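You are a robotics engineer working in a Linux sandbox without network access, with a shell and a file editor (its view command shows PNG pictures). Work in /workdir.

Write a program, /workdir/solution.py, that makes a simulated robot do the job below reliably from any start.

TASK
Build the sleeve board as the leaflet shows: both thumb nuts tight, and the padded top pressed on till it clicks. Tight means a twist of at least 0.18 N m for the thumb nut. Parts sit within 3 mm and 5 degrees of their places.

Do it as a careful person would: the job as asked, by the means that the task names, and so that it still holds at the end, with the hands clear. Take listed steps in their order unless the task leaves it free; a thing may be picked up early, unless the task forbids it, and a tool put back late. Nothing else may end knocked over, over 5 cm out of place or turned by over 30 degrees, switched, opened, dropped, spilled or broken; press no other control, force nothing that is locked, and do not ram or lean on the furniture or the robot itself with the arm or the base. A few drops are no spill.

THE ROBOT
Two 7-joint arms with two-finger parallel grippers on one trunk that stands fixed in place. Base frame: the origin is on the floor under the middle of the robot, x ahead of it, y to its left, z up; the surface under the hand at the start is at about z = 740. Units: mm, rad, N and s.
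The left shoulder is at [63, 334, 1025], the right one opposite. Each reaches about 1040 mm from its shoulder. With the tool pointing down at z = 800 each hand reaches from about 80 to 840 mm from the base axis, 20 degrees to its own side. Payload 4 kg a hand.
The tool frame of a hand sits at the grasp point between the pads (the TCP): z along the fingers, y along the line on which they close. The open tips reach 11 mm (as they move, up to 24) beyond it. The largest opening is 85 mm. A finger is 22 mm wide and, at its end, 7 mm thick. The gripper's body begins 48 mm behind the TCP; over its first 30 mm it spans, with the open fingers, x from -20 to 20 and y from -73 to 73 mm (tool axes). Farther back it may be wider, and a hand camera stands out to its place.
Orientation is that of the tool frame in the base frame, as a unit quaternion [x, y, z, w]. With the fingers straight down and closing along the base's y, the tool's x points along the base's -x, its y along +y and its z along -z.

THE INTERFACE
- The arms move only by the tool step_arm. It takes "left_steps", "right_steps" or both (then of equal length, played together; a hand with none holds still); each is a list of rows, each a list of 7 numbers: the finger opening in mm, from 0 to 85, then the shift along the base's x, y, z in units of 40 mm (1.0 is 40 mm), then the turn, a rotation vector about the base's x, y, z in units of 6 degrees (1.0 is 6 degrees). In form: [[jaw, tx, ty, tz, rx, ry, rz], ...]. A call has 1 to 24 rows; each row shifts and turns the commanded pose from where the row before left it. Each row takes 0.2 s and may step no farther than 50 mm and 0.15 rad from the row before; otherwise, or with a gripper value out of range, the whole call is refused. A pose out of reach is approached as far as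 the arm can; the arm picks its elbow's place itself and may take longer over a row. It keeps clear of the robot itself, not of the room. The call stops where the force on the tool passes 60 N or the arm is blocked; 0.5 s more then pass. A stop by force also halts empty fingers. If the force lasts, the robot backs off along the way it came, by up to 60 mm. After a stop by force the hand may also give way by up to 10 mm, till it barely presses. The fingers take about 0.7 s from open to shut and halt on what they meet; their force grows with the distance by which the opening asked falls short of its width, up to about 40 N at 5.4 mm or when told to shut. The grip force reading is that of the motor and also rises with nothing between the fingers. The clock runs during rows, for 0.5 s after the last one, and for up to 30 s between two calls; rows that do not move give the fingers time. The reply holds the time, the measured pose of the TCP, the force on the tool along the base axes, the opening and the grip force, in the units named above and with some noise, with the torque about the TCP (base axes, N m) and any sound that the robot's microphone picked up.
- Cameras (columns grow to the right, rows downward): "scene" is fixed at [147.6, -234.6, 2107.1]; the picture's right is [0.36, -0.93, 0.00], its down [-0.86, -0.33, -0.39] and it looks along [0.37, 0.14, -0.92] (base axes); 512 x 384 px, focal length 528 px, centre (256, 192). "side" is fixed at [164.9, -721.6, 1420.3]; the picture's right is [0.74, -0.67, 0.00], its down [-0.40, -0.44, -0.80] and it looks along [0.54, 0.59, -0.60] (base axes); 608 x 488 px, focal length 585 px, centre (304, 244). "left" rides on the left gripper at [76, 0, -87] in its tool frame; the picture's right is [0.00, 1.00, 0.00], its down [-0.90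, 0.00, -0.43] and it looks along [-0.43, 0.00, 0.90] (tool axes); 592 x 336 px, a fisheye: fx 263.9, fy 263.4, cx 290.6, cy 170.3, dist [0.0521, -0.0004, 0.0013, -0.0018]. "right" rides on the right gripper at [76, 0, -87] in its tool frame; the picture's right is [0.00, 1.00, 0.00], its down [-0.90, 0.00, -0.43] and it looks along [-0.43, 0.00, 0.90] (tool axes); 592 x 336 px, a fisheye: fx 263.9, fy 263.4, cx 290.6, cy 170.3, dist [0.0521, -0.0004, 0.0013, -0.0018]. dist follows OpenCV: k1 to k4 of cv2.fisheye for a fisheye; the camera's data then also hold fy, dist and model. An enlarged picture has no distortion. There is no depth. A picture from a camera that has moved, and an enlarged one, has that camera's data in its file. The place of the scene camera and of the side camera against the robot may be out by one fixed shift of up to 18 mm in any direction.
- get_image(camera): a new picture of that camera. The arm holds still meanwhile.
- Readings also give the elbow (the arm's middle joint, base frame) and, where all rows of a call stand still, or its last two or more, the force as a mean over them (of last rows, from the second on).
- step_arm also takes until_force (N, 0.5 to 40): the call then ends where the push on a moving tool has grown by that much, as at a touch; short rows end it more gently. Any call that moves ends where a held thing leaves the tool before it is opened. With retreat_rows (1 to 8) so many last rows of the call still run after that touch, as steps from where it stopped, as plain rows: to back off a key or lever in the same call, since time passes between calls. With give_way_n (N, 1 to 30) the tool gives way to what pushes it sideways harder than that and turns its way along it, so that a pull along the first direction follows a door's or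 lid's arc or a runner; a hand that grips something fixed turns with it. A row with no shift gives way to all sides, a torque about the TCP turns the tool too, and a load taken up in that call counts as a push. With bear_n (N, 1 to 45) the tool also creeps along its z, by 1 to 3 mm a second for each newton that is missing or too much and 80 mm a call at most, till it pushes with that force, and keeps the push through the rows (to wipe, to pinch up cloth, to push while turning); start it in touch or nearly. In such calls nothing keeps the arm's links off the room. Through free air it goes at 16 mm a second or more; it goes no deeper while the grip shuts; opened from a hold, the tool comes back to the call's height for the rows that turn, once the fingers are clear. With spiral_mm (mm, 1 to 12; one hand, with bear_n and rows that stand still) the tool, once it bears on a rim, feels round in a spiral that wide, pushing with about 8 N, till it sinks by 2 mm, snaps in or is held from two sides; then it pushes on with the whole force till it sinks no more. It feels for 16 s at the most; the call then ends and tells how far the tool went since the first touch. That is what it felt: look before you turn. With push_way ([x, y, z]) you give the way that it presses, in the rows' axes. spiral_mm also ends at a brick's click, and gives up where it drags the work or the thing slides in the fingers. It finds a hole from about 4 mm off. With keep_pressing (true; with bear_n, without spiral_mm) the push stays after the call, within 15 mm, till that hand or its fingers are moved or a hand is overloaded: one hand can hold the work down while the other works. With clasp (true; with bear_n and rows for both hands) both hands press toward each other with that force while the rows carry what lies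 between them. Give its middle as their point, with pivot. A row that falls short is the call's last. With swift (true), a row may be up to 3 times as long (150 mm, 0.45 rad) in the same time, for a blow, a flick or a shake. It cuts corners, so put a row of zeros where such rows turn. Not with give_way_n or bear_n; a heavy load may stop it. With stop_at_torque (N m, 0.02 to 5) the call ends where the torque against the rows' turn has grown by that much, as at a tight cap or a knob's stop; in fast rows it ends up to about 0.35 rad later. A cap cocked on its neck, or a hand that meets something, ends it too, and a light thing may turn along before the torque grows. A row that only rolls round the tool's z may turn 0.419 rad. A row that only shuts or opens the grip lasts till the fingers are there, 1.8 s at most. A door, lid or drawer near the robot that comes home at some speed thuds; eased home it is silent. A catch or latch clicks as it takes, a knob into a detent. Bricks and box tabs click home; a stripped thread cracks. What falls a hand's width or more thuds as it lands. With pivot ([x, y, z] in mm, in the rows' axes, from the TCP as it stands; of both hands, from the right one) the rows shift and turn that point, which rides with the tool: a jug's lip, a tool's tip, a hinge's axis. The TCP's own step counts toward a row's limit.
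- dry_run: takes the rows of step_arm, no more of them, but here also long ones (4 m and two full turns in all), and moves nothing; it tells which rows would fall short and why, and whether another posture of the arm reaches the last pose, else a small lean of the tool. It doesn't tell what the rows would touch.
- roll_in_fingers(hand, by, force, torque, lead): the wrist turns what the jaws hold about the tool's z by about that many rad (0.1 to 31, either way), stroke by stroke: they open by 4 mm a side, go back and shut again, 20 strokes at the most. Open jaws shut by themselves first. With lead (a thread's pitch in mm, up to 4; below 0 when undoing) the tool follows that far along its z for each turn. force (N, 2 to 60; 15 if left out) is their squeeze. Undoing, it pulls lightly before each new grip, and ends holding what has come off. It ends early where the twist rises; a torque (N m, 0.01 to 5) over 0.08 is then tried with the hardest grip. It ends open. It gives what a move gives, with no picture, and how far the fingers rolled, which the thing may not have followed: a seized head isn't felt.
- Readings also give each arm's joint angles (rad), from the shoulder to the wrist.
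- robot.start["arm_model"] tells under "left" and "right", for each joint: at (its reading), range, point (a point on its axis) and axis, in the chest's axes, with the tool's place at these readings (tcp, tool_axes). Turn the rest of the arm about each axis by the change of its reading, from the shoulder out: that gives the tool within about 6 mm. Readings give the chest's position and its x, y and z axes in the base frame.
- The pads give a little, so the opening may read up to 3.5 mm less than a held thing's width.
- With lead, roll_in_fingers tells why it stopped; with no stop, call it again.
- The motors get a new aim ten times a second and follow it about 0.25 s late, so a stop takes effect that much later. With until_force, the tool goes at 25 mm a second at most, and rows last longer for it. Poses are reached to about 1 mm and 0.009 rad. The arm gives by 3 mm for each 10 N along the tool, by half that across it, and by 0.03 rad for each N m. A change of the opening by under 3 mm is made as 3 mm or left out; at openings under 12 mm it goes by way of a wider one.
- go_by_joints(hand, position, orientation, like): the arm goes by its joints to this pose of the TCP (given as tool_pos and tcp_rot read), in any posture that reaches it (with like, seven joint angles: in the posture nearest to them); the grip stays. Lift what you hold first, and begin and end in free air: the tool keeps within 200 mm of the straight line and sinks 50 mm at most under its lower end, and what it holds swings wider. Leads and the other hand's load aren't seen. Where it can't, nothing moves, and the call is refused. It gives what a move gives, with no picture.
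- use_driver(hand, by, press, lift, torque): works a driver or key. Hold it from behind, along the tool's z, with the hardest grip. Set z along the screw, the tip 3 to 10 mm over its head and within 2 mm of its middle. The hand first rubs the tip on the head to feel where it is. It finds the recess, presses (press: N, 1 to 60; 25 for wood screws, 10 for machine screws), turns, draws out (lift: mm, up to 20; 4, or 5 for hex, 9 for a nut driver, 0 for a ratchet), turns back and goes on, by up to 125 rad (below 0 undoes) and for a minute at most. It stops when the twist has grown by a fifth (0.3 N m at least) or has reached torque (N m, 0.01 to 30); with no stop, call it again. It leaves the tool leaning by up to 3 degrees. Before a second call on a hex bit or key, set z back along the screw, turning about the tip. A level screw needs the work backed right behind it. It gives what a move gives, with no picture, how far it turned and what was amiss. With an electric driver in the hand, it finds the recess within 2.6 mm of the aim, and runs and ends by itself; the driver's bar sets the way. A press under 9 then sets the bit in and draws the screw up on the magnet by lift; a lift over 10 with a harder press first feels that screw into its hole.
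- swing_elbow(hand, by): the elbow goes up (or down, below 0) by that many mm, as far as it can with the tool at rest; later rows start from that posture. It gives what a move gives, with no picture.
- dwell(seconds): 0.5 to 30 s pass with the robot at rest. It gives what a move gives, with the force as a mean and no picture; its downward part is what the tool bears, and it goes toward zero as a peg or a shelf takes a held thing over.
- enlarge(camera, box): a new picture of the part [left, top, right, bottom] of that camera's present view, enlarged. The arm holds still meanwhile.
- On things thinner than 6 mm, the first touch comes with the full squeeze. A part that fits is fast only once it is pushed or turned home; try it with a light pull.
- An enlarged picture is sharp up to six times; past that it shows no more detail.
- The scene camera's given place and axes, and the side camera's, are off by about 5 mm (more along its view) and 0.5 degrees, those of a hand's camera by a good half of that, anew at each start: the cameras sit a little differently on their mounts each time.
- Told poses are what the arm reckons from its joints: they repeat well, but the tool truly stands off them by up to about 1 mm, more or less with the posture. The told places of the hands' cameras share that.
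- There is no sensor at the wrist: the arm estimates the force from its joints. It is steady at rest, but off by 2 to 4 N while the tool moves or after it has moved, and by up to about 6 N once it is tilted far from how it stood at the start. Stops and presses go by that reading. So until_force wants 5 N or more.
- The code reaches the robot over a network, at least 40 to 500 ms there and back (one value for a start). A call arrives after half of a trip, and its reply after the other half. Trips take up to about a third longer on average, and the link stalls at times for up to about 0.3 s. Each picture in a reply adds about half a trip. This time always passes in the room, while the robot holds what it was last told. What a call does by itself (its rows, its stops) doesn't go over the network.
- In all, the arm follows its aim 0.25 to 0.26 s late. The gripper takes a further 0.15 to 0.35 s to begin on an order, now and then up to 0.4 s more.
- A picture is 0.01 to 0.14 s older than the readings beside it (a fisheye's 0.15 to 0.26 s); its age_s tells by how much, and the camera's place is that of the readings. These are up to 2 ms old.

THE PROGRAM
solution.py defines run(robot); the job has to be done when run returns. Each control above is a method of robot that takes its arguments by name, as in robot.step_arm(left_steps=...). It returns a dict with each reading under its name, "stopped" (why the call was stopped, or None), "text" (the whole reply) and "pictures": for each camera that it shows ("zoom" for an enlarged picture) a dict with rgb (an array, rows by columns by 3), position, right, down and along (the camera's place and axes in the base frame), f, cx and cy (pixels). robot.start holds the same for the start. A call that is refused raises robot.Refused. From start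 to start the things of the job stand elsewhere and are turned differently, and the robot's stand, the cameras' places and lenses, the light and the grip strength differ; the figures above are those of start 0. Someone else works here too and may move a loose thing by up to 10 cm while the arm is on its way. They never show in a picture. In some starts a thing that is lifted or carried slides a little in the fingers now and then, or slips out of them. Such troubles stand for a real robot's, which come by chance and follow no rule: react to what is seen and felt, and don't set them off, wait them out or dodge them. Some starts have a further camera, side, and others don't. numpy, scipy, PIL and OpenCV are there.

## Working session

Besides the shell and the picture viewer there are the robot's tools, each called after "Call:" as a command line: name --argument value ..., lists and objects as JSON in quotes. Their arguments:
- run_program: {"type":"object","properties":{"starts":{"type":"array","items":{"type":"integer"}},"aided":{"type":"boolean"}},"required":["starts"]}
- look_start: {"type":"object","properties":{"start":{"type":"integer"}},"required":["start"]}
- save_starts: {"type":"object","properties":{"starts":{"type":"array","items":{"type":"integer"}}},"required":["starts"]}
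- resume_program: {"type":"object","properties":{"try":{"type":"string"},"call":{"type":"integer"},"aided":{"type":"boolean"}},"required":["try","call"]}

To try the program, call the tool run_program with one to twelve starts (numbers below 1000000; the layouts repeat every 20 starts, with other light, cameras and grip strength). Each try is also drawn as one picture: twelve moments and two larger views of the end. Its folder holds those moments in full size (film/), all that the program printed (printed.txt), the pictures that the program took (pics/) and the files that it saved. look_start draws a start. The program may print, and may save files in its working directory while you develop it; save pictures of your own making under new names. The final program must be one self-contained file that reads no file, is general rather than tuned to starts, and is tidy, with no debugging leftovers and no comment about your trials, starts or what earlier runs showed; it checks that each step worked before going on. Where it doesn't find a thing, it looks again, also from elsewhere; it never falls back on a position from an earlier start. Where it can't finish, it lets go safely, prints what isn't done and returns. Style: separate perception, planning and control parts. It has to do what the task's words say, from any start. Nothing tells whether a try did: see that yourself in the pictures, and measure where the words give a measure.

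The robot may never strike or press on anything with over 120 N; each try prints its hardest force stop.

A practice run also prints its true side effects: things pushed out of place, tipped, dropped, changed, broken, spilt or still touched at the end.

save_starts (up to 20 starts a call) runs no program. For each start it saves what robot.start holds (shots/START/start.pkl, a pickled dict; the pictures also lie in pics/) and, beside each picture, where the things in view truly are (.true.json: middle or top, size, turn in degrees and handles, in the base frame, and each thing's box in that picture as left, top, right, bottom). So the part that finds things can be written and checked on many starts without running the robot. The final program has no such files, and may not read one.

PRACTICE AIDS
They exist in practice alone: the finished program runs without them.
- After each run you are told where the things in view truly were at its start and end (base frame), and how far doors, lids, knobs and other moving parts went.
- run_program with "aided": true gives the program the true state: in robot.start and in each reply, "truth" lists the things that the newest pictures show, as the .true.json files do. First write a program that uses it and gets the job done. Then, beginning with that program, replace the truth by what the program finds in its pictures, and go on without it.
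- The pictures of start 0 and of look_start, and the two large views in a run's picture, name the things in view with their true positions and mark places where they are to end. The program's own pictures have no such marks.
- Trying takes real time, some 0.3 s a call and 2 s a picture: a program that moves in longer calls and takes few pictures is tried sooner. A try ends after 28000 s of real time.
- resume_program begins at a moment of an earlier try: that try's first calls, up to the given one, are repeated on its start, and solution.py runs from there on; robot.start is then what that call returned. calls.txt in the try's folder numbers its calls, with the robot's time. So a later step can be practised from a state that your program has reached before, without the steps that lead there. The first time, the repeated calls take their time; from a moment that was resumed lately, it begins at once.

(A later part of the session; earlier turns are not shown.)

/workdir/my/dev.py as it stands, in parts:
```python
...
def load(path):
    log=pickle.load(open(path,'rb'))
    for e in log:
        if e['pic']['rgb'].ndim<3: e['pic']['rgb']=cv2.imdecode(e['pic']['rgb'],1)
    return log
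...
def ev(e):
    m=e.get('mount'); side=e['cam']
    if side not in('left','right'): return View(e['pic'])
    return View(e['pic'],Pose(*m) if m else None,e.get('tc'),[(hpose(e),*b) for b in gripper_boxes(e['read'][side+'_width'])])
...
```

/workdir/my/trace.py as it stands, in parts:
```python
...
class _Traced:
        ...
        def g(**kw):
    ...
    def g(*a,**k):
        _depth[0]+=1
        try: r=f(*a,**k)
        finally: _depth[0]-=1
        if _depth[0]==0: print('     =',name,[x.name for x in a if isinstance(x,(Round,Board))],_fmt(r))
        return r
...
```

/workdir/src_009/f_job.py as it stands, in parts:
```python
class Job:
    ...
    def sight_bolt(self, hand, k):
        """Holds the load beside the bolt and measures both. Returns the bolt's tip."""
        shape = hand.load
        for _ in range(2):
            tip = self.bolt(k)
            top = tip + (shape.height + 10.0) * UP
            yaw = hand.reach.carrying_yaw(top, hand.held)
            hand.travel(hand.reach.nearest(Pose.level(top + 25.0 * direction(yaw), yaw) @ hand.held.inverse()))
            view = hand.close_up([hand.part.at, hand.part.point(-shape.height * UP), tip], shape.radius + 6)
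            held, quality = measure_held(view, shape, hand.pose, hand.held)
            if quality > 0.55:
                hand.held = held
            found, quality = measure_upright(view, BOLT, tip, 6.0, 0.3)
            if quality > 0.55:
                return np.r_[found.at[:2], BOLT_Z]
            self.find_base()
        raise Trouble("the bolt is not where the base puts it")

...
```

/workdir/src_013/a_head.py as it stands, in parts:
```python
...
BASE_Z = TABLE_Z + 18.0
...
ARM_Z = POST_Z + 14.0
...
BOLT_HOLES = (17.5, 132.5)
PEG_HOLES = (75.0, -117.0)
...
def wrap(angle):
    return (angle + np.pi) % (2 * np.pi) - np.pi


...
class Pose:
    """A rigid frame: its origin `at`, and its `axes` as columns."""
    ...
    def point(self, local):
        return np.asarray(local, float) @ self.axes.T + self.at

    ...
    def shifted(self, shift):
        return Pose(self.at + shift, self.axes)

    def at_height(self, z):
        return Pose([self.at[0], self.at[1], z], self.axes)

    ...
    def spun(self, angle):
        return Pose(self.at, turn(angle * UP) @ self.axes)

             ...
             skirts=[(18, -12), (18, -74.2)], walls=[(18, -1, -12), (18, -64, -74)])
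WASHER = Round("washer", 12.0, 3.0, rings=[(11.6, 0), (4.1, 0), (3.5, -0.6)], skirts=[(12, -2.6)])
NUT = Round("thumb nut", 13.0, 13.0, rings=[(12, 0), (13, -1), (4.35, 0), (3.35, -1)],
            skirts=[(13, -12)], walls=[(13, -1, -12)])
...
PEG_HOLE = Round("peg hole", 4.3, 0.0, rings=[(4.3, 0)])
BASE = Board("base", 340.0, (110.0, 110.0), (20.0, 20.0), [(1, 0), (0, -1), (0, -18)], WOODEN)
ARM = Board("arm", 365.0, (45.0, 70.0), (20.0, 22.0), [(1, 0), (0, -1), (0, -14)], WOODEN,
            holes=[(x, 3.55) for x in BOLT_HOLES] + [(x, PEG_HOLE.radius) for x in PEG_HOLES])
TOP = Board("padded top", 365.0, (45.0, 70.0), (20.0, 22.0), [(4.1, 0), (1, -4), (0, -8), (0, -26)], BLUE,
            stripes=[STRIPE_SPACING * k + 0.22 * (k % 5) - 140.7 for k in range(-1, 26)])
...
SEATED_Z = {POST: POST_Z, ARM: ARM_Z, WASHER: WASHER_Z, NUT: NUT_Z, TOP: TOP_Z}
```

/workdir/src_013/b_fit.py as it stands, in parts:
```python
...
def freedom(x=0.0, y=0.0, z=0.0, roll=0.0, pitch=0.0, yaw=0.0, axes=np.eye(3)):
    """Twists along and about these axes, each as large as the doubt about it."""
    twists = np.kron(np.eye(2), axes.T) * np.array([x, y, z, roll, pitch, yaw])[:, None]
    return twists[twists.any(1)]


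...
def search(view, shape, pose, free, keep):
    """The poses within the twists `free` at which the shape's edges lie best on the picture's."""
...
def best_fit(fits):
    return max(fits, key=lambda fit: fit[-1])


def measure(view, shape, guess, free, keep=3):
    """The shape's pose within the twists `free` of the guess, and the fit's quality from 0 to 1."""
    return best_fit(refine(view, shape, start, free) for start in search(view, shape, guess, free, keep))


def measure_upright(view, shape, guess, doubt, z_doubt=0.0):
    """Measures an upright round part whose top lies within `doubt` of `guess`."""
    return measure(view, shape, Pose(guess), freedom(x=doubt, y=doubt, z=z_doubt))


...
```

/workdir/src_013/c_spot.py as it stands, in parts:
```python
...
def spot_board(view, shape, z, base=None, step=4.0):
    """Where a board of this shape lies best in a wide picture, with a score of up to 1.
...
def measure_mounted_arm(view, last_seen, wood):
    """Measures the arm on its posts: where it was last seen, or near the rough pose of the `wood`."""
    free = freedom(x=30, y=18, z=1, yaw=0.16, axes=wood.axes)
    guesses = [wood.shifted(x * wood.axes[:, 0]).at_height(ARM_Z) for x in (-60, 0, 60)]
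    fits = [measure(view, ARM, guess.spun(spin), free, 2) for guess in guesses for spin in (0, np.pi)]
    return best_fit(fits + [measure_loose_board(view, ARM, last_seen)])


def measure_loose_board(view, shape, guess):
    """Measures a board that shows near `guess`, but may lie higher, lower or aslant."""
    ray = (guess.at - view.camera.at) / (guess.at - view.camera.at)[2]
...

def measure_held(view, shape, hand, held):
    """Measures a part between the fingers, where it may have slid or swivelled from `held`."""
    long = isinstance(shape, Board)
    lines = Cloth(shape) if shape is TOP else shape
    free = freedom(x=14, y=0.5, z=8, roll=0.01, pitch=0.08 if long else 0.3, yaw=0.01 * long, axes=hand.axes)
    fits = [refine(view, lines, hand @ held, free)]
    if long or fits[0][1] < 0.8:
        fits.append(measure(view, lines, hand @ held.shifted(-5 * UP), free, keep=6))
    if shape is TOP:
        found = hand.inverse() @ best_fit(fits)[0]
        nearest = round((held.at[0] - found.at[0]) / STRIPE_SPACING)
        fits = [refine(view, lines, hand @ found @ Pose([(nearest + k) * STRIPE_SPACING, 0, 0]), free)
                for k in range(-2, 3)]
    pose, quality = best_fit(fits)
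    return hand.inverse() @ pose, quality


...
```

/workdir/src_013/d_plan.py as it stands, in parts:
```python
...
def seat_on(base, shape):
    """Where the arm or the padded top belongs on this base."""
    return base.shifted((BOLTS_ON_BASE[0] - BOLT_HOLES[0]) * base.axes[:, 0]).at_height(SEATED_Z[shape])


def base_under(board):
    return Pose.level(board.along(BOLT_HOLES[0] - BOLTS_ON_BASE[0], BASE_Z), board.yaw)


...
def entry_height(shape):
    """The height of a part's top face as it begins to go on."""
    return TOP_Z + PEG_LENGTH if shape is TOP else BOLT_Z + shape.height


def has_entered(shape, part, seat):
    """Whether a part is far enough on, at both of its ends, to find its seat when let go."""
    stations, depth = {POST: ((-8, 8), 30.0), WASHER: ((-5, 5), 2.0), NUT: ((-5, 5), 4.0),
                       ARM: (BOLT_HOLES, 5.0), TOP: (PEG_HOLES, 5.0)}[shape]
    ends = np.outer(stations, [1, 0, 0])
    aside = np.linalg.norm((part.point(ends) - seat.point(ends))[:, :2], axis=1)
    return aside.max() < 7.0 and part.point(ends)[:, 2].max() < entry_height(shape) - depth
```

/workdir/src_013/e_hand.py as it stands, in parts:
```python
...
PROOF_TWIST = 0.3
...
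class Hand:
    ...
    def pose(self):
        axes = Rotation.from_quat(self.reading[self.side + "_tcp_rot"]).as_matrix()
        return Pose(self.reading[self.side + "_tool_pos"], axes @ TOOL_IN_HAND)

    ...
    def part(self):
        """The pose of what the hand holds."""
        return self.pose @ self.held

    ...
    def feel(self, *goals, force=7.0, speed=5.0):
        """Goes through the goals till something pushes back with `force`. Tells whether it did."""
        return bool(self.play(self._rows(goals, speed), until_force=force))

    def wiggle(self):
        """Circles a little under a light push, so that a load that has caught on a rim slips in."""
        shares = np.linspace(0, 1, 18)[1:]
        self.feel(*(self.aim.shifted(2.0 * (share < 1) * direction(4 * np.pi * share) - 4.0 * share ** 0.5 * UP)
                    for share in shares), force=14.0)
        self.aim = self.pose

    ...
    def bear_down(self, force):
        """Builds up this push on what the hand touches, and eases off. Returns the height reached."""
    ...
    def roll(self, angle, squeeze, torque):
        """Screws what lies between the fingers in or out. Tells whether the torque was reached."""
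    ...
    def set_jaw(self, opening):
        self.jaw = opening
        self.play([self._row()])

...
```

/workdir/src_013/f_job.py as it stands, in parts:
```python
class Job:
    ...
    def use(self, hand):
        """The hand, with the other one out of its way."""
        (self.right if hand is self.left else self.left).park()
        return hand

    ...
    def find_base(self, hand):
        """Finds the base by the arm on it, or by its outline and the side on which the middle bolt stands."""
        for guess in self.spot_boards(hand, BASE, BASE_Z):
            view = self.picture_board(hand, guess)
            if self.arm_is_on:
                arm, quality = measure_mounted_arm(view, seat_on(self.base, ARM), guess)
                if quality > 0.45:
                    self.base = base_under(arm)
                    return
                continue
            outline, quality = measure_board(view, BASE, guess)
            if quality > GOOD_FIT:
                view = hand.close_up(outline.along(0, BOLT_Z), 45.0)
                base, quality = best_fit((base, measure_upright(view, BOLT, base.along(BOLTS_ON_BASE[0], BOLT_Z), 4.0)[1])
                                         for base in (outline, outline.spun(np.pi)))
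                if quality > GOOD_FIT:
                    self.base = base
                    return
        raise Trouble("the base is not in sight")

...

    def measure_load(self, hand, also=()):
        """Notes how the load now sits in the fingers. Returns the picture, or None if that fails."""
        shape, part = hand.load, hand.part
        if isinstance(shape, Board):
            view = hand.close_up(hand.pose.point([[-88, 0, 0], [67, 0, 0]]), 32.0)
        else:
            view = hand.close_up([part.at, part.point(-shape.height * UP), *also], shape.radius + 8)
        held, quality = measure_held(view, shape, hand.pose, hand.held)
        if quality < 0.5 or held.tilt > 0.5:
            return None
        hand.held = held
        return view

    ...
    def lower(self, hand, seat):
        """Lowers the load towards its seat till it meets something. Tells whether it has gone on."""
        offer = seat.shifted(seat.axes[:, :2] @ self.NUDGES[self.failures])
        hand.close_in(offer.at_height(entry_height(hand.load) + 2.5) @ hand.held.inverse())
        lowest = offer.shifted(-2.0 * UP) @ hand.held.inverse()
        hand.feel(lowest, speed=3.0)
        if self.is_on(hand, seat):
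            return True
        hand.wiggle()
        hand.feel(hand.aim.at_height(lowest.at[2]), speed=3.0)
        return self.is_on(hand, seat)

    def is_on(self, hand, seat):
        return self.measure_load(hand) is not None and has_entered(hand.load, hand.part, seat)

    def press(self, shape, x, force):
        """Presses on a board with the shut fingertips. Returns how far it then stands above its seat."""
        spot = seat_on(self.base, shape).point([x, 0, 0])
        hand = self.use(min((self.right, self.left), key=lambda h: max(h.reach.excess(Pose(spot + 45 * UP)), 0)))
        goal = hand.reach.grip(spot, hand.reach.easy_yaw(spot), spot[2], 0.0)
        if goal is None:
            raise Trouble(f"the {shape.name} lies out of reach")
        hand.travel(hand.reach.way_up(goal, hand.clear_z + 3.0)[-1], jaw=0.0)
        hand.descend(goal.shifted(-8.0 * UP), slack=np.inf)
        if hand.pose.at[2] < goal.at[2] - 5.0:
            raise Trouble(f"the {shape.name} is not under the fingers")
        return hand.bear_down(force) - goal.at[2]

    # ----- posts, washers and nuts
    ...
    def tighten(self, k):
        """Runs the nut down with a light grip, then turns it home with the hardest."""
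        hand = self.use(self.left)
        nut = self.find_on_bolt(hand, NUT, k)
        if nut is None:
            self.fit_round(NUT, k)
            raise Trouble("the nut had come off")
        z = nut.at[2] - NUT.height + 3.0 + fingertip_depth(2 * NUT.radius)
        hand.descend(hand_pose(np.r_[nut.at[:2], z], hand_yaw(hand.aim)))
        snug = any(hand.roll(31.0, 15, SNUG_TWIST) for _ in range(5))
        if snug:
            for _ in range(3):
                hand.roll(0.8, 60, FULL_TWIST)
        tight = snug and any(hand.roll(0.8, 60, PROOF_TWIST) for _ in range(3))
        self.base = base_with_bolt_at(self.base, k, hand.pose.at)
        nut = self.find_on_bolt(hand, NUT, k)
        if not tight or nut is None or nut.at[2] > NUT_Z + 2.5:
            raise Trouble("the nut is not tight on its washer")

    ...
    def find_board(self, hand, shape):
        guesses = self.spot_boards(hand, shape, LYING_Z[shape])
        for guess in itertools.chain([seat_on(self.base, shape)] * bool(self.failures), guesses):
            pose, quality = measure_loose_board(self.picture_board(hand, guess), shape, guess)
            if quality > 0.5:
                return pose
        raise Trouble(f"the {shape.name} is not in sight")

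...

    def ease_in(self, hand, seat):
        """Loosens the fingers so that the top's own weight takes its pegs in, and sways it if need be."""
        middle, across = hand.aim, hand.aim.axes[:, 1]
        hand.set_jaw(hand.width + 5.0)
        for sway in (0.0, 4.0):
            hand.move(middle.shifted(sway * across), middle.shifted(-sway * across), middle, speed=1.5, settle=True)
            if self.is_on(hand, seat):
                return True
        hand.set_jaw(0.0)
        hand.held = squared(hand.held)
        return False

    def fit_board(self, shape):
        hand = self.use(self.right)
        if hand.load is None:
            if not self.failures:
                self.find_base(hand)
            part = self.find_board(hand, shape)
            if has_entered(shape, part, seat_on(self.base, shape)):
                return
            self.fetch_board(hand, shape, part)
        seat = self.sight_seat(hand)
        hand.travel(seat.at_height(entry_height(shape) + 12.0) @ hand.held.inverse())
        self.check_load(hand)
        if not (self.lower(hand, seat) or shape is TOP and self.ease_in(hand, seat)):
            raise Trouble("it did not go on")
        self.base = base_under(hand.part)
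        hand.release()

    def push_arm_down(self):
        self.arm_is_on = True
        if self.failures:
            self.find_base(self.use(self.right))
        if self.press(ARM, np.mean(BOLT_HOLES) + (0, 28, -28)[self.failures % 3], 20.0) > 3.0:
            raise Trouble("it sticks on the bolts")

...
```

View /workdir/my/a.png

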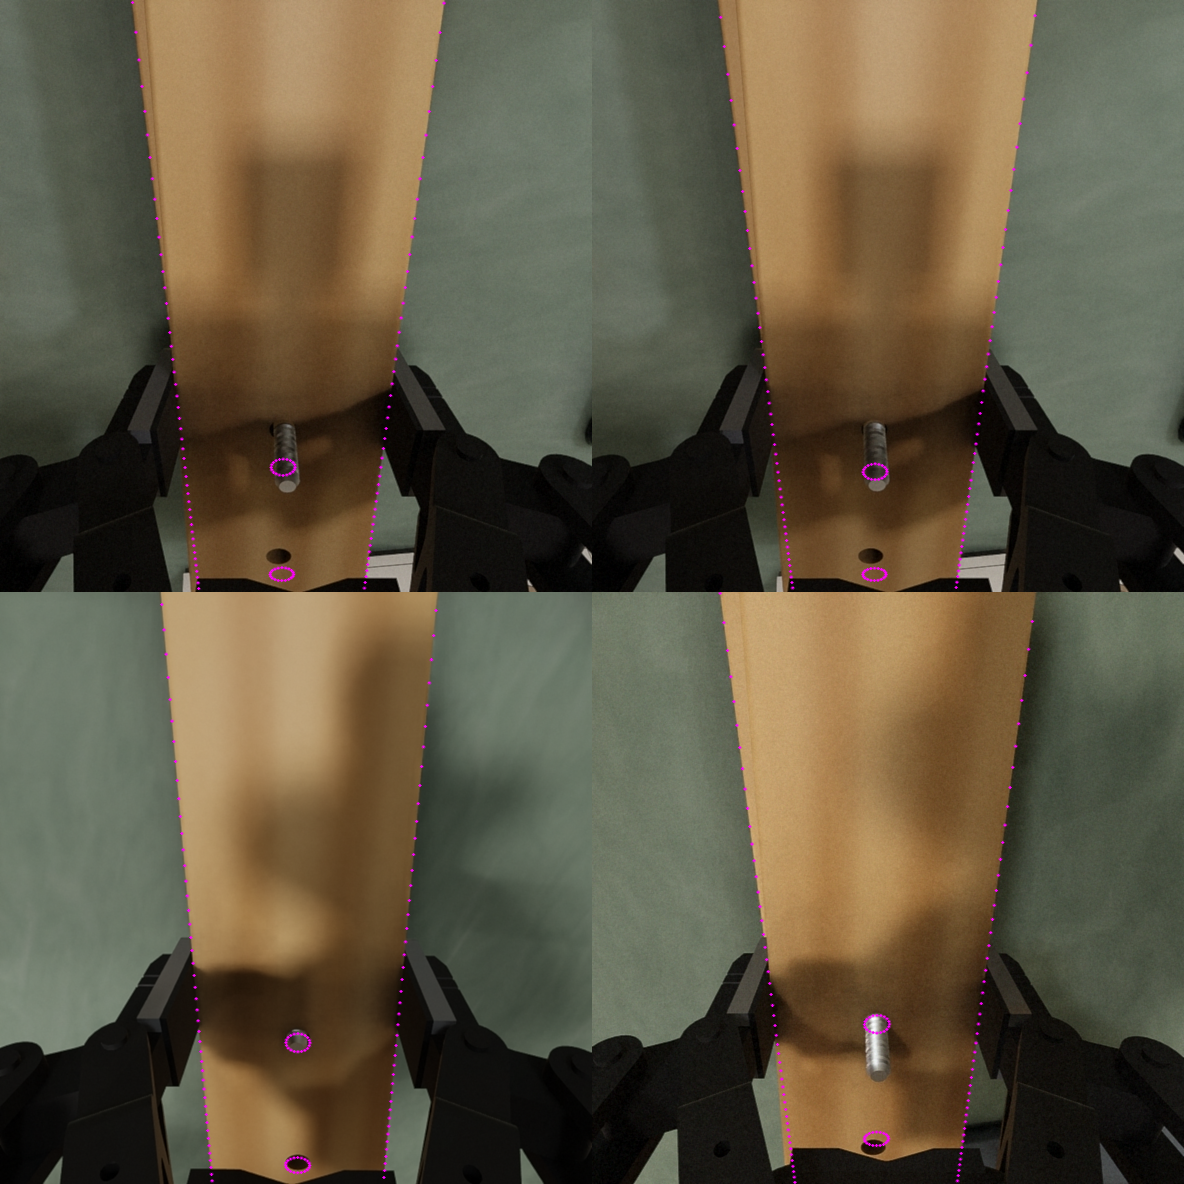

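```bash
cd /workdir && cat > my/rolls.py <<'E'
import re,sys,glob,pickle
for r in sorted(glob.glob(f'runs/{sys.argv[1]}*')):
    o=''
    for l in open(r+'/trace.txt'):
        m=re.search(r"torqu=([\d.]+).*'fingers rolled': ([-\d.]+).*\}(.*)",l)
        if m: o+=('' if m[1]=='0.08' else 'F' if m[1]=='0.45' else 'P')+f'{float(m[2]):.2f}'.rstrip('0')+('*' if 'twist' in m[3] else '!'+m[3][:30] if m[3].strip() else '')+(' | ' if m[1]=='0.3' else ' ')
    L=pickle.load(open(r+'/log.pkl','rb')); g=[e['read']['left_grasp_force'] for e in L if e['load']=='post']
    print(r[-4:],g[:1],o)
E
python3 my/rolls.py 013; cat > my/t30.py <<'E'
exec(open('my/dev.py').read())
for run in sorted(glob.glob('runs/01[23]*')):
  L=load(run+'/log.pkl'); on=False; k=0
  for i,e in enumerate(L):
    if e['load']=='arm': on=True
    if on and e['tag']=='picture_board<find_base':
      k+=1
      if k>2: continue
      view=ev(e); wood,_=spot_board(ev(L[i-1]),BASE,BASE_Z); last=seat_on(Pose(*e['base']),ARM)
      free = freedom(x=30, y=18, z=1, yaw=0.16, axes=wood.axes)
      guesses = [wood.shifted(x * wood.axes[:, 0]).at_height(ARM_Z) for x in (-60, 0, 60)]
      fits = [measure(view, ARM, guess.spun(spin), free, 2) for guess in guesses for spin in (0, np.pi)]+[measure_loose_board(view, ARM, last)]
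      R=[(np.linalg.norm((p.at-last.at)[:2])<9 and abs(wrap(p.yaw-last.yaw))<.2,q,[measure_upright(view,PEG_HOLE,p.point([x,0,0]),2.0)[1] for x in PEG_HOLES]) for p,q in fits]
      f=lambda R:np.round(max(([q]+h for _,q,h in R),key=sum,default=[]),2)
      print(run[-4:],e['n'],'true(search)',f([r for r in R[:-1] if r[0]]),'last',f(R[-1:]),'false',f([r for r in R if not r[0]]))
E
python3 my/t30.py
```

```text
1100 [33.0] 15.88 15.53 6.28* F0.42* F0.02* F0.8 P0.02* | 16.06 15.71 5.62* F0.8 F0.17* F0.8 P0.19* | 
1101 [34.4] 15.88 12.57 8.76* F0.8 F0.19* F0.26* P0.02* | 15.53 15.71 6.3* F0.8 F0.26* F0.02* P0.02* | 
1103 [36.9] 15.53 12.57 8.76* F0.8 F0.21* F0.17* P0.02* | 15.88 12.57 8.76* F0.8 F0.19* F0.02* P0.02* | 
1104 [31.4] 15.53 15.71 6.51* F0.42* F0.8 F0.02* P0.02* | 15.53 15.71 5.62* F0.8 F0.21* F0.8 P0.04* | 
1106 [40.3] 15.88 12.57 8.76* F0.8 F0.17* F0.02* P0.* | 15.53 12.39 9.44* F0.42* F0.02* F0.02* P0.* | 
1107 [35.9] 15.9 15.71 5.62* F0.8 F0.19* F0.02* P0.02* | 16.06 15.71 5.17* F0.8 F0.8 F0.8 P0.02* | 
1108 [31.1] 15.53 12.57 8.88* F0.8 F0.8 F0.17* P0.* | 15.71 12.57 9.43* F0.33* F0.8 F0.8 P0.02* | 
1109 [36.8] 16.06 15.53 5.62* F0.8 F0.17* F0.8 P0.19* | 15.88 15.71 5.62* F0.8 F0.19* F0.8 P0.04* | 
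1110 [44.2] 15.88 12.57 8.76* F0.8 F0.17* F0.02* P0.02* | 15.53 12.57 8.57* F0.49* F0.49* F0.02* P0.* | 
1111 [35.8] 15.88 12.39 9.44* F0.8 F0.21* F0.17* P0.* | 15.53 15.71 5.62* F0.17* F0.02* F0.8 P0.19* | 
1112 [38.0] 16.06 12.39 8.76* F0.8 F0.26* F0.04* P0.04* | 15.53 15.71 5.74* F0.17* F0.02* F0.8 P0.02* | 
1114 [37.7] 
1002 168 true(search) [0.69 0.91 0.75] last [0.69 0.91 0.75] false [0.34 0.94 0.22]
1002 188 true(search) [0.7  0.97 0.88] last [0.7  0.97 0.88] false [0.35 0.94 0.38]
1005 206 true(search) [0.73 0.94 1.  ] last [0.73 0.94 1.  ] false [0.34 1.   0.41]
1005 227 true(search) [0.71 0.88 1.  ] last [0.7  0.88 1.  ] false [0.36 1.   0.31]
1013 241 true(search) [0.49 1.   1.  ] last [0.49 1.   1.  ] false [0.27 0.72 0.  ]
1013 277 true(search) [] last [0.51 0.22 1.  ] false [0.63 1.   1.  ]
1018 225 true(search) [0.66 0.97 0.81] last [0.66 0.97 0.81] false [0.2  0.81 0.94]
1100 227 true(search) [0.8 1.  1. ] last [0.8 1.  1. ] false [0.42 0.06 1.  ]
1101 134 true(search) [0.24 0.34 0.62] last [0.58 1.   1.  ] false [0.18 0.69 0.22]
1101 255 true(search) [0.38 1.   1.  ] last [0.49 1.   1.  ] false [0.22 1.   0.19]
1103 117 true(search) [0.79 1.   1.  ] last [0.79 1.   1.  ] false [0.33 1.   0.59]
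1103 177 true(search) [0.68 0.97 0.91] last [0.68 0.97 0.91] false [0.33 1.   0.16]
1104 183 true(search) [0.56 1.   1.  ] last [0.56 1.   1.  ] false [0.31 1.   0.  ]
1104 260 true(search) [0.64 0.91 0.78] last [0.64 0.91 0.78] false [0.17 0.78 0.91]
1106 244 true(search) [0.63 1.   1.  ] last [0.63 1.   1.  ] false [0.3  1.   0.16]
1107 227 true(search) [0.83 0.88 1.  ] last [0.84 0.88 1.  ] false [0.25 1.   0.88]
1108 224 true(search) [0.41 1.   0.91] last [0.41 1.   0.91] false [0.16 0.91 1.  ]
1108 227 true(search) [0.4 1.  1. ] last [0.4 1.  1. ] false [0.18 1.   0.  ]
1109 118 true(search) [0.46 0.88 0.72] last [0.75 0.78 0.75] false [0.28 0.38 0.41]
1109 236 true(search) [0.63 1.   0.84] last [0.63 1.   0.84] false [0.42 0.22 1.  ]
1110 323 true(search) [0.57 1.   1.  ] last [0.57 1.   1.  ] false [0.28 1.   0.38]
1111 242 true(search) [0.6  0.75 1.  ] last [0.6  0.75 1.  ] false [0.38 0.09 1.  ]
1112 133 true(search) [0.29 0.19 0.66] last [0.57 1.   1.  ] false [0.21 1.   0.25]
1112 145 true(search) [0.58 1.   1.  ] last [0.58 1.   1.  ] false [0.28 0.12 0.34]
1114 155 true(search) [] last [0.51 1.   1.  ] false [0.18 0.28 1.  ]
1114 169 true(search) [] last [0.51 1.   1.  ] false [0.19 0.97 0.25]
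```

```bash
cd /workdir && python3 - <<'E'
def sub(p,*pairs):
    s=open(p).read()
    for a,b in pairs:
        assert s.count(a)==1,(p,a,s.count(a))
        s=s.replace(a,b)
    open(p,'w').write(s)
open('my/sub.py','w').write('''def sub(p,*pairs):
    s=open(p).read()
    for a,b in pairs:
        assert s.count(a)==1,(p,a,s.count(a))
        s=s.replace(a,b)
    open(p,'w').write(s)
def between(p,a,b,new):
    s=open(p).read(); i=s.index(a); j=s.index(b,i); open(p,'w').write(s[:i]+new+s[j:])
''')
sub('src/c_spot.py',('''    return best_fit(fits + [measure_loose_board(view, ARM, last_seen)])
''','''    return best_fit(with_holes(*fit) for fit in fits + [measure_loose_board(view, ARM, last_seen)])
'''),('''near the rough pose of the `wood`."""
''','''near the rough pose of the `wood`.

    Its outline is faint against the base, so its peg holes count towards the quality.
    """
    def with_holes(pose, quality):
        holes = [measure_upright(view, PEG_HOLE, pose.point([x, 0, 0]), 2.0)[1] for x in PEG_HOLES]
        return pose, (2 * quality + min(holes)) / 3

'''),("def measure_held(view, shape, hand, held):","def measure_held(view, shape, hand, held, slide):"),
("freedom(x=14, y=0.5, z=8","freedom(x=slide, y=0.5, z=8"))
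sub('src/d_plan.py',('''def has_entered(shape, part, seat):''','''def resting_height(shape):
    """The height to which a part's top face sinks by its own weight."""
    return SEATED_Z[shape] + {NUT: 6.0, TOP: 2.5}.get(shape, 0.0)


def lies_over(part, seat):
    return np.linalg.norm((part.at - seat.at)[:2]) < 7.0 and abs(wrap(part.yaw - seat.yaw)) < 0.06


def has_entered(shape, part):'''),('''    ends = np.outer(stations, [1, 0, 0])
    aside = np.linalg.norm((part.point(ends) - seat.point(ends))[:, :2], axis=1)
    return aside.max() < 7.0 and part.point(ends)[:, 2].max() < entry_height(shape) - depth
''','''    return part.point(np.outer(stations, [1, 0, 0]))[:, 2].max() < entry_height(shape) - depth
'''))
sub('src/f_job.py',("if quality > 0.45:\n                    self.base = base_under(arm)","if quality > 0.5:\n                    self.base = base_under(arm)"),
("def measure_load(self, hand, also=()):","def measure_load(self, hand, also=(), slide=14.0):"),
("hand.pose, hand.held)\n        if quality < 0.5","hand.pose, hand.held, slide)\n        if quality < 0.5"),
('''        if self.is_on(hand, seat):
            return True
        hand.wiggle()
        hand.feel(hand.aim.at_height(lowest.at[2]), speed=3.0)
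        return self.is_on(hand, seat)

    def is_on(self, hand, seat):
        return self.measure_load(hand) is not None and has_entered(hand.load, hand.part, seat)
''','''        for _ in range(2):
            if hand.part.at[2] > resting_height(hand.load) + 3.0:
                hand.wiggle()
                hand.feel(hand.aim.at_height(lowest.at[2]), speed=3.0)
        return self.is_on(hand)

    def is_on(self, hand):
        slide = 0.0 if hand.load is ARM else 14.0       # a bolt hides the hole that would tell it
        return self.measure_load(hand, slide=slide) is not None and has_entered(hand.load, hand.part)
'''),
("            if self.is_on(hand, seat):\n                return True\n        hand.set_jaw(0.0)","            if self.is_on(hand):\n                return True\n        hand.set_jaw(0.0)"),
("def ease_in(self, hand, seat):","def ease_in(self, hand):"),("self.ease_in(hand, seat)","self.ease_in(hand)"),
("if has_entered(shape, part, seat_on(self.base, shape)):","if lies_over(part, seat_on(self.base, shape)) and has_entered(shape, part):"),
("        self.base = base_under(hand.part)\n",""),
('''        return hand.bear_down(force) - goal.at[2]
''','''        if hand.pose.at[2] > goal.at[2] + 4.0:
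            hand.wiggle()
        return hand.bear_down(force) - goal.at[2]
'''),
('''        self.arm_is_on = True
        if self.failures:
            self.find_base(self.use(self.right))
        if self.press(ARM, np.mean(BOLT_HOLES) + (0, 28, -28)[self.failures % 3], 20.0) > 3.0:
''','''        """Presses beyond the bolts, which frees an arm that has jammed aslant, and then between them."""
        self.arm_is_on = True
        if self.failures:
            self.find_base(self.use(self.right))
            self.press(ARM, BOLT_HOLES[0] - 25.0, 14.0)
        self.press(ARM, BOLT_HOLES[1] + 25.0, 20.0)
        if self.press(ARM, np.mean(BOLT_HOLES), 14.0) > 2.2:
'''),
("any(hand.roll(0.8, 60, PROOF_TWIST) for _ in range(3))","hand.roll(0.8, 60, PROOF_TWIST)"),
)
E
my/build.sh; for r in runs/013*; do grep -h "identify" $r/trace.txt | awk '{ if (match($0,/\[[-0-9. ]+\] r/)) {split(substr($0,RSTART+1,RLENGTH-4),a," "); printf "%s%.1f ", substr($4,2,1), a[3]-($4=="(post"?821:$4=="(washer"?757:759)} }'; grep -h "measure_upright \['thumb" $r/trace.txt | awk '{ if (match($0,/\[[-0-9. ]+\] r/)) {split(substr($0,RSTART+1,RLENGTH-4),a," "); if (a[3]>850 && $NF+0>0.5) printf "%.1f ", a[3]} }';  echo; done; grep -h -A3 "lower<fit_board.*until=7" runs/013*/trace.txt | grep "padded" | grep -c "True"; grep -c ease_in runs/013*/trace.txt | tr '\n' ' '; echo; grep -h "until=14" runs/013*/trace.txt | cut -c1-100
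```

```text
p0.2 p-0.2 w1.0 w1.0 t0.0 t0.6 871.5 871.0 865.1 871.1 871.2 865.2 
p-0.4 p-0.2 w0.6 w0.9 t0.4 t-0.0 870.8 870.7 864.9 871.0 871.0 864.9 
p0.1 p-0.0 w0.6 w0.7 t0.0 t0.3 t0.3 870.6 870.7 864.9 871.1 871.0 865.0 
p-0.0 p-0.0 w0.9 w0.7 t0.7 t0.3 t0.1 871.5 871.5 865.5 871.0 871.1 864.9 
p-1.0 p-0.9 w0.8 w1.2 t0.8 t0.5 870.8 871.0 864.8 870.7 870.7 864.8 
p-0.0 p-0.4 t-0.0 w0.9 w1.0 t0.3 t-0.0 870.8 870.8 864.6 870.6 870.6 864.8 
p-0.6 p-0.2 w0.9 w0.5 t0.1 t0.4 870.5 870.5 864.6 870.5 870.5 864.7 
p-0.8 p-0.5 w0.2 w0.4 t-0.5 t0.2 870.8 870.9 864.7 870.7 870.7 865.0 
p0.2 p-0.1 p0.2 w0.9 w0.8 t0.9 t0.5 871.5 871.5 865.1 871.0 871.0 865.3 
p-0.8 p-0.9 w-0.0 t0.1 w0.4 t-0.2 t-0.2 870.6 870.5 864.6 870.5 870.5 864.7 
p0.6 p0.6 w1.8 w1.6 t1.2 t1.1 t0.9 871.7 871.8 865.6 871.4 871.4 865.2 
p0.3 p0.5 p0.5 
11
runs/013_start1100/trace.txt:0 runs/013_start1101/trace.txt:0 runs/013_start1103/trace.txt:0 runs/013_start1104/trace.txt:0 runs/013_start1106/trace.txt:0 runs/013_start1107/trace.txt:0 runs/013_start1108/trace.txt:0 runs/013_start1109/trace.txt:0 runs/013_start1110/trace.txt:0 runs/013_start1111/trace.txt:0 runs/013_start1112/trace.txt:0 runs/013_start1114/trace.txt:0 
  #202 589.6 (13s) lower<fit_round step l until=14.0 [453.3, 18.8, 886.9] F[-1.1, 3.4, 3.2] Tz0.09 w
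  #230 704.6 (14s) lower<fit_round step l until=14.0 [576.3, -108.4, 888.1] F[-1.6, 1.8, -0.8] Tz0.0
  #232 669.9 (11s) lower<fit_round step l until=14.0 [456.9, -106.4, 886.6] F[-5.0, -0.1, -1.8] Tz0.
  #183 339.1 (13s) lower<fit_round step l until=14.0 [528.5, 11.6, 892.2] F[-3.0, 2.8, 0.7] Tz0.03 w
  #219 623.6 (13s) lower<fit_round step l until=14.0 [633.0, -38.8, 886.9] F[-2.3, 0.5, 0.8] Tz-0.08
  #270 938.9 (10s) lower<fit_board step r until=14.0 [523.7, 12.6, 869.7] F[4.2, -0.7, -0.5] Tz0.07 
  #140 302.4 (8s) lower<fit_board step r until=14.0 [549.8, 50.8, 846.9] F[1.3, 0.9, 6.0] Tz-0.03 w5
  #156 327.9 (9s) lower<fit_board step r until=14.0 [550.2, 51.0, 846.7] F[-0.7, -0.1, 8.9] Tz0.1 w5
  #172 353.2 (10s) lower<fit_board step r until=14.0 [549.3, 50.7, 846.8] F[0.2, -0.4, 8.7] Tz0.02 w
  #188 378.6 (8s) lower<fit_board step r until=14.0 [549.4, 50.4, 846.6] F[-0.8, -0.3, 8.6] Tz0.05 w
```

```bash
cd /workdir && python3 - <<'E'
exec(open('my/sub.py').read())
between('src/f_job.py','    def ease_in','    def fit_board','')
sub('src/f_job.py',("if not (self.lower(hand, seat) or shape is TOP and self.ease_in(hand)):","if not self.lower(hand, seat):"))
sub('src/a_head.py',("(11.6, 0), (4.1","(11.65, 0), (4.1"))
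E
my/build.sh
```

```text
(no output)
```

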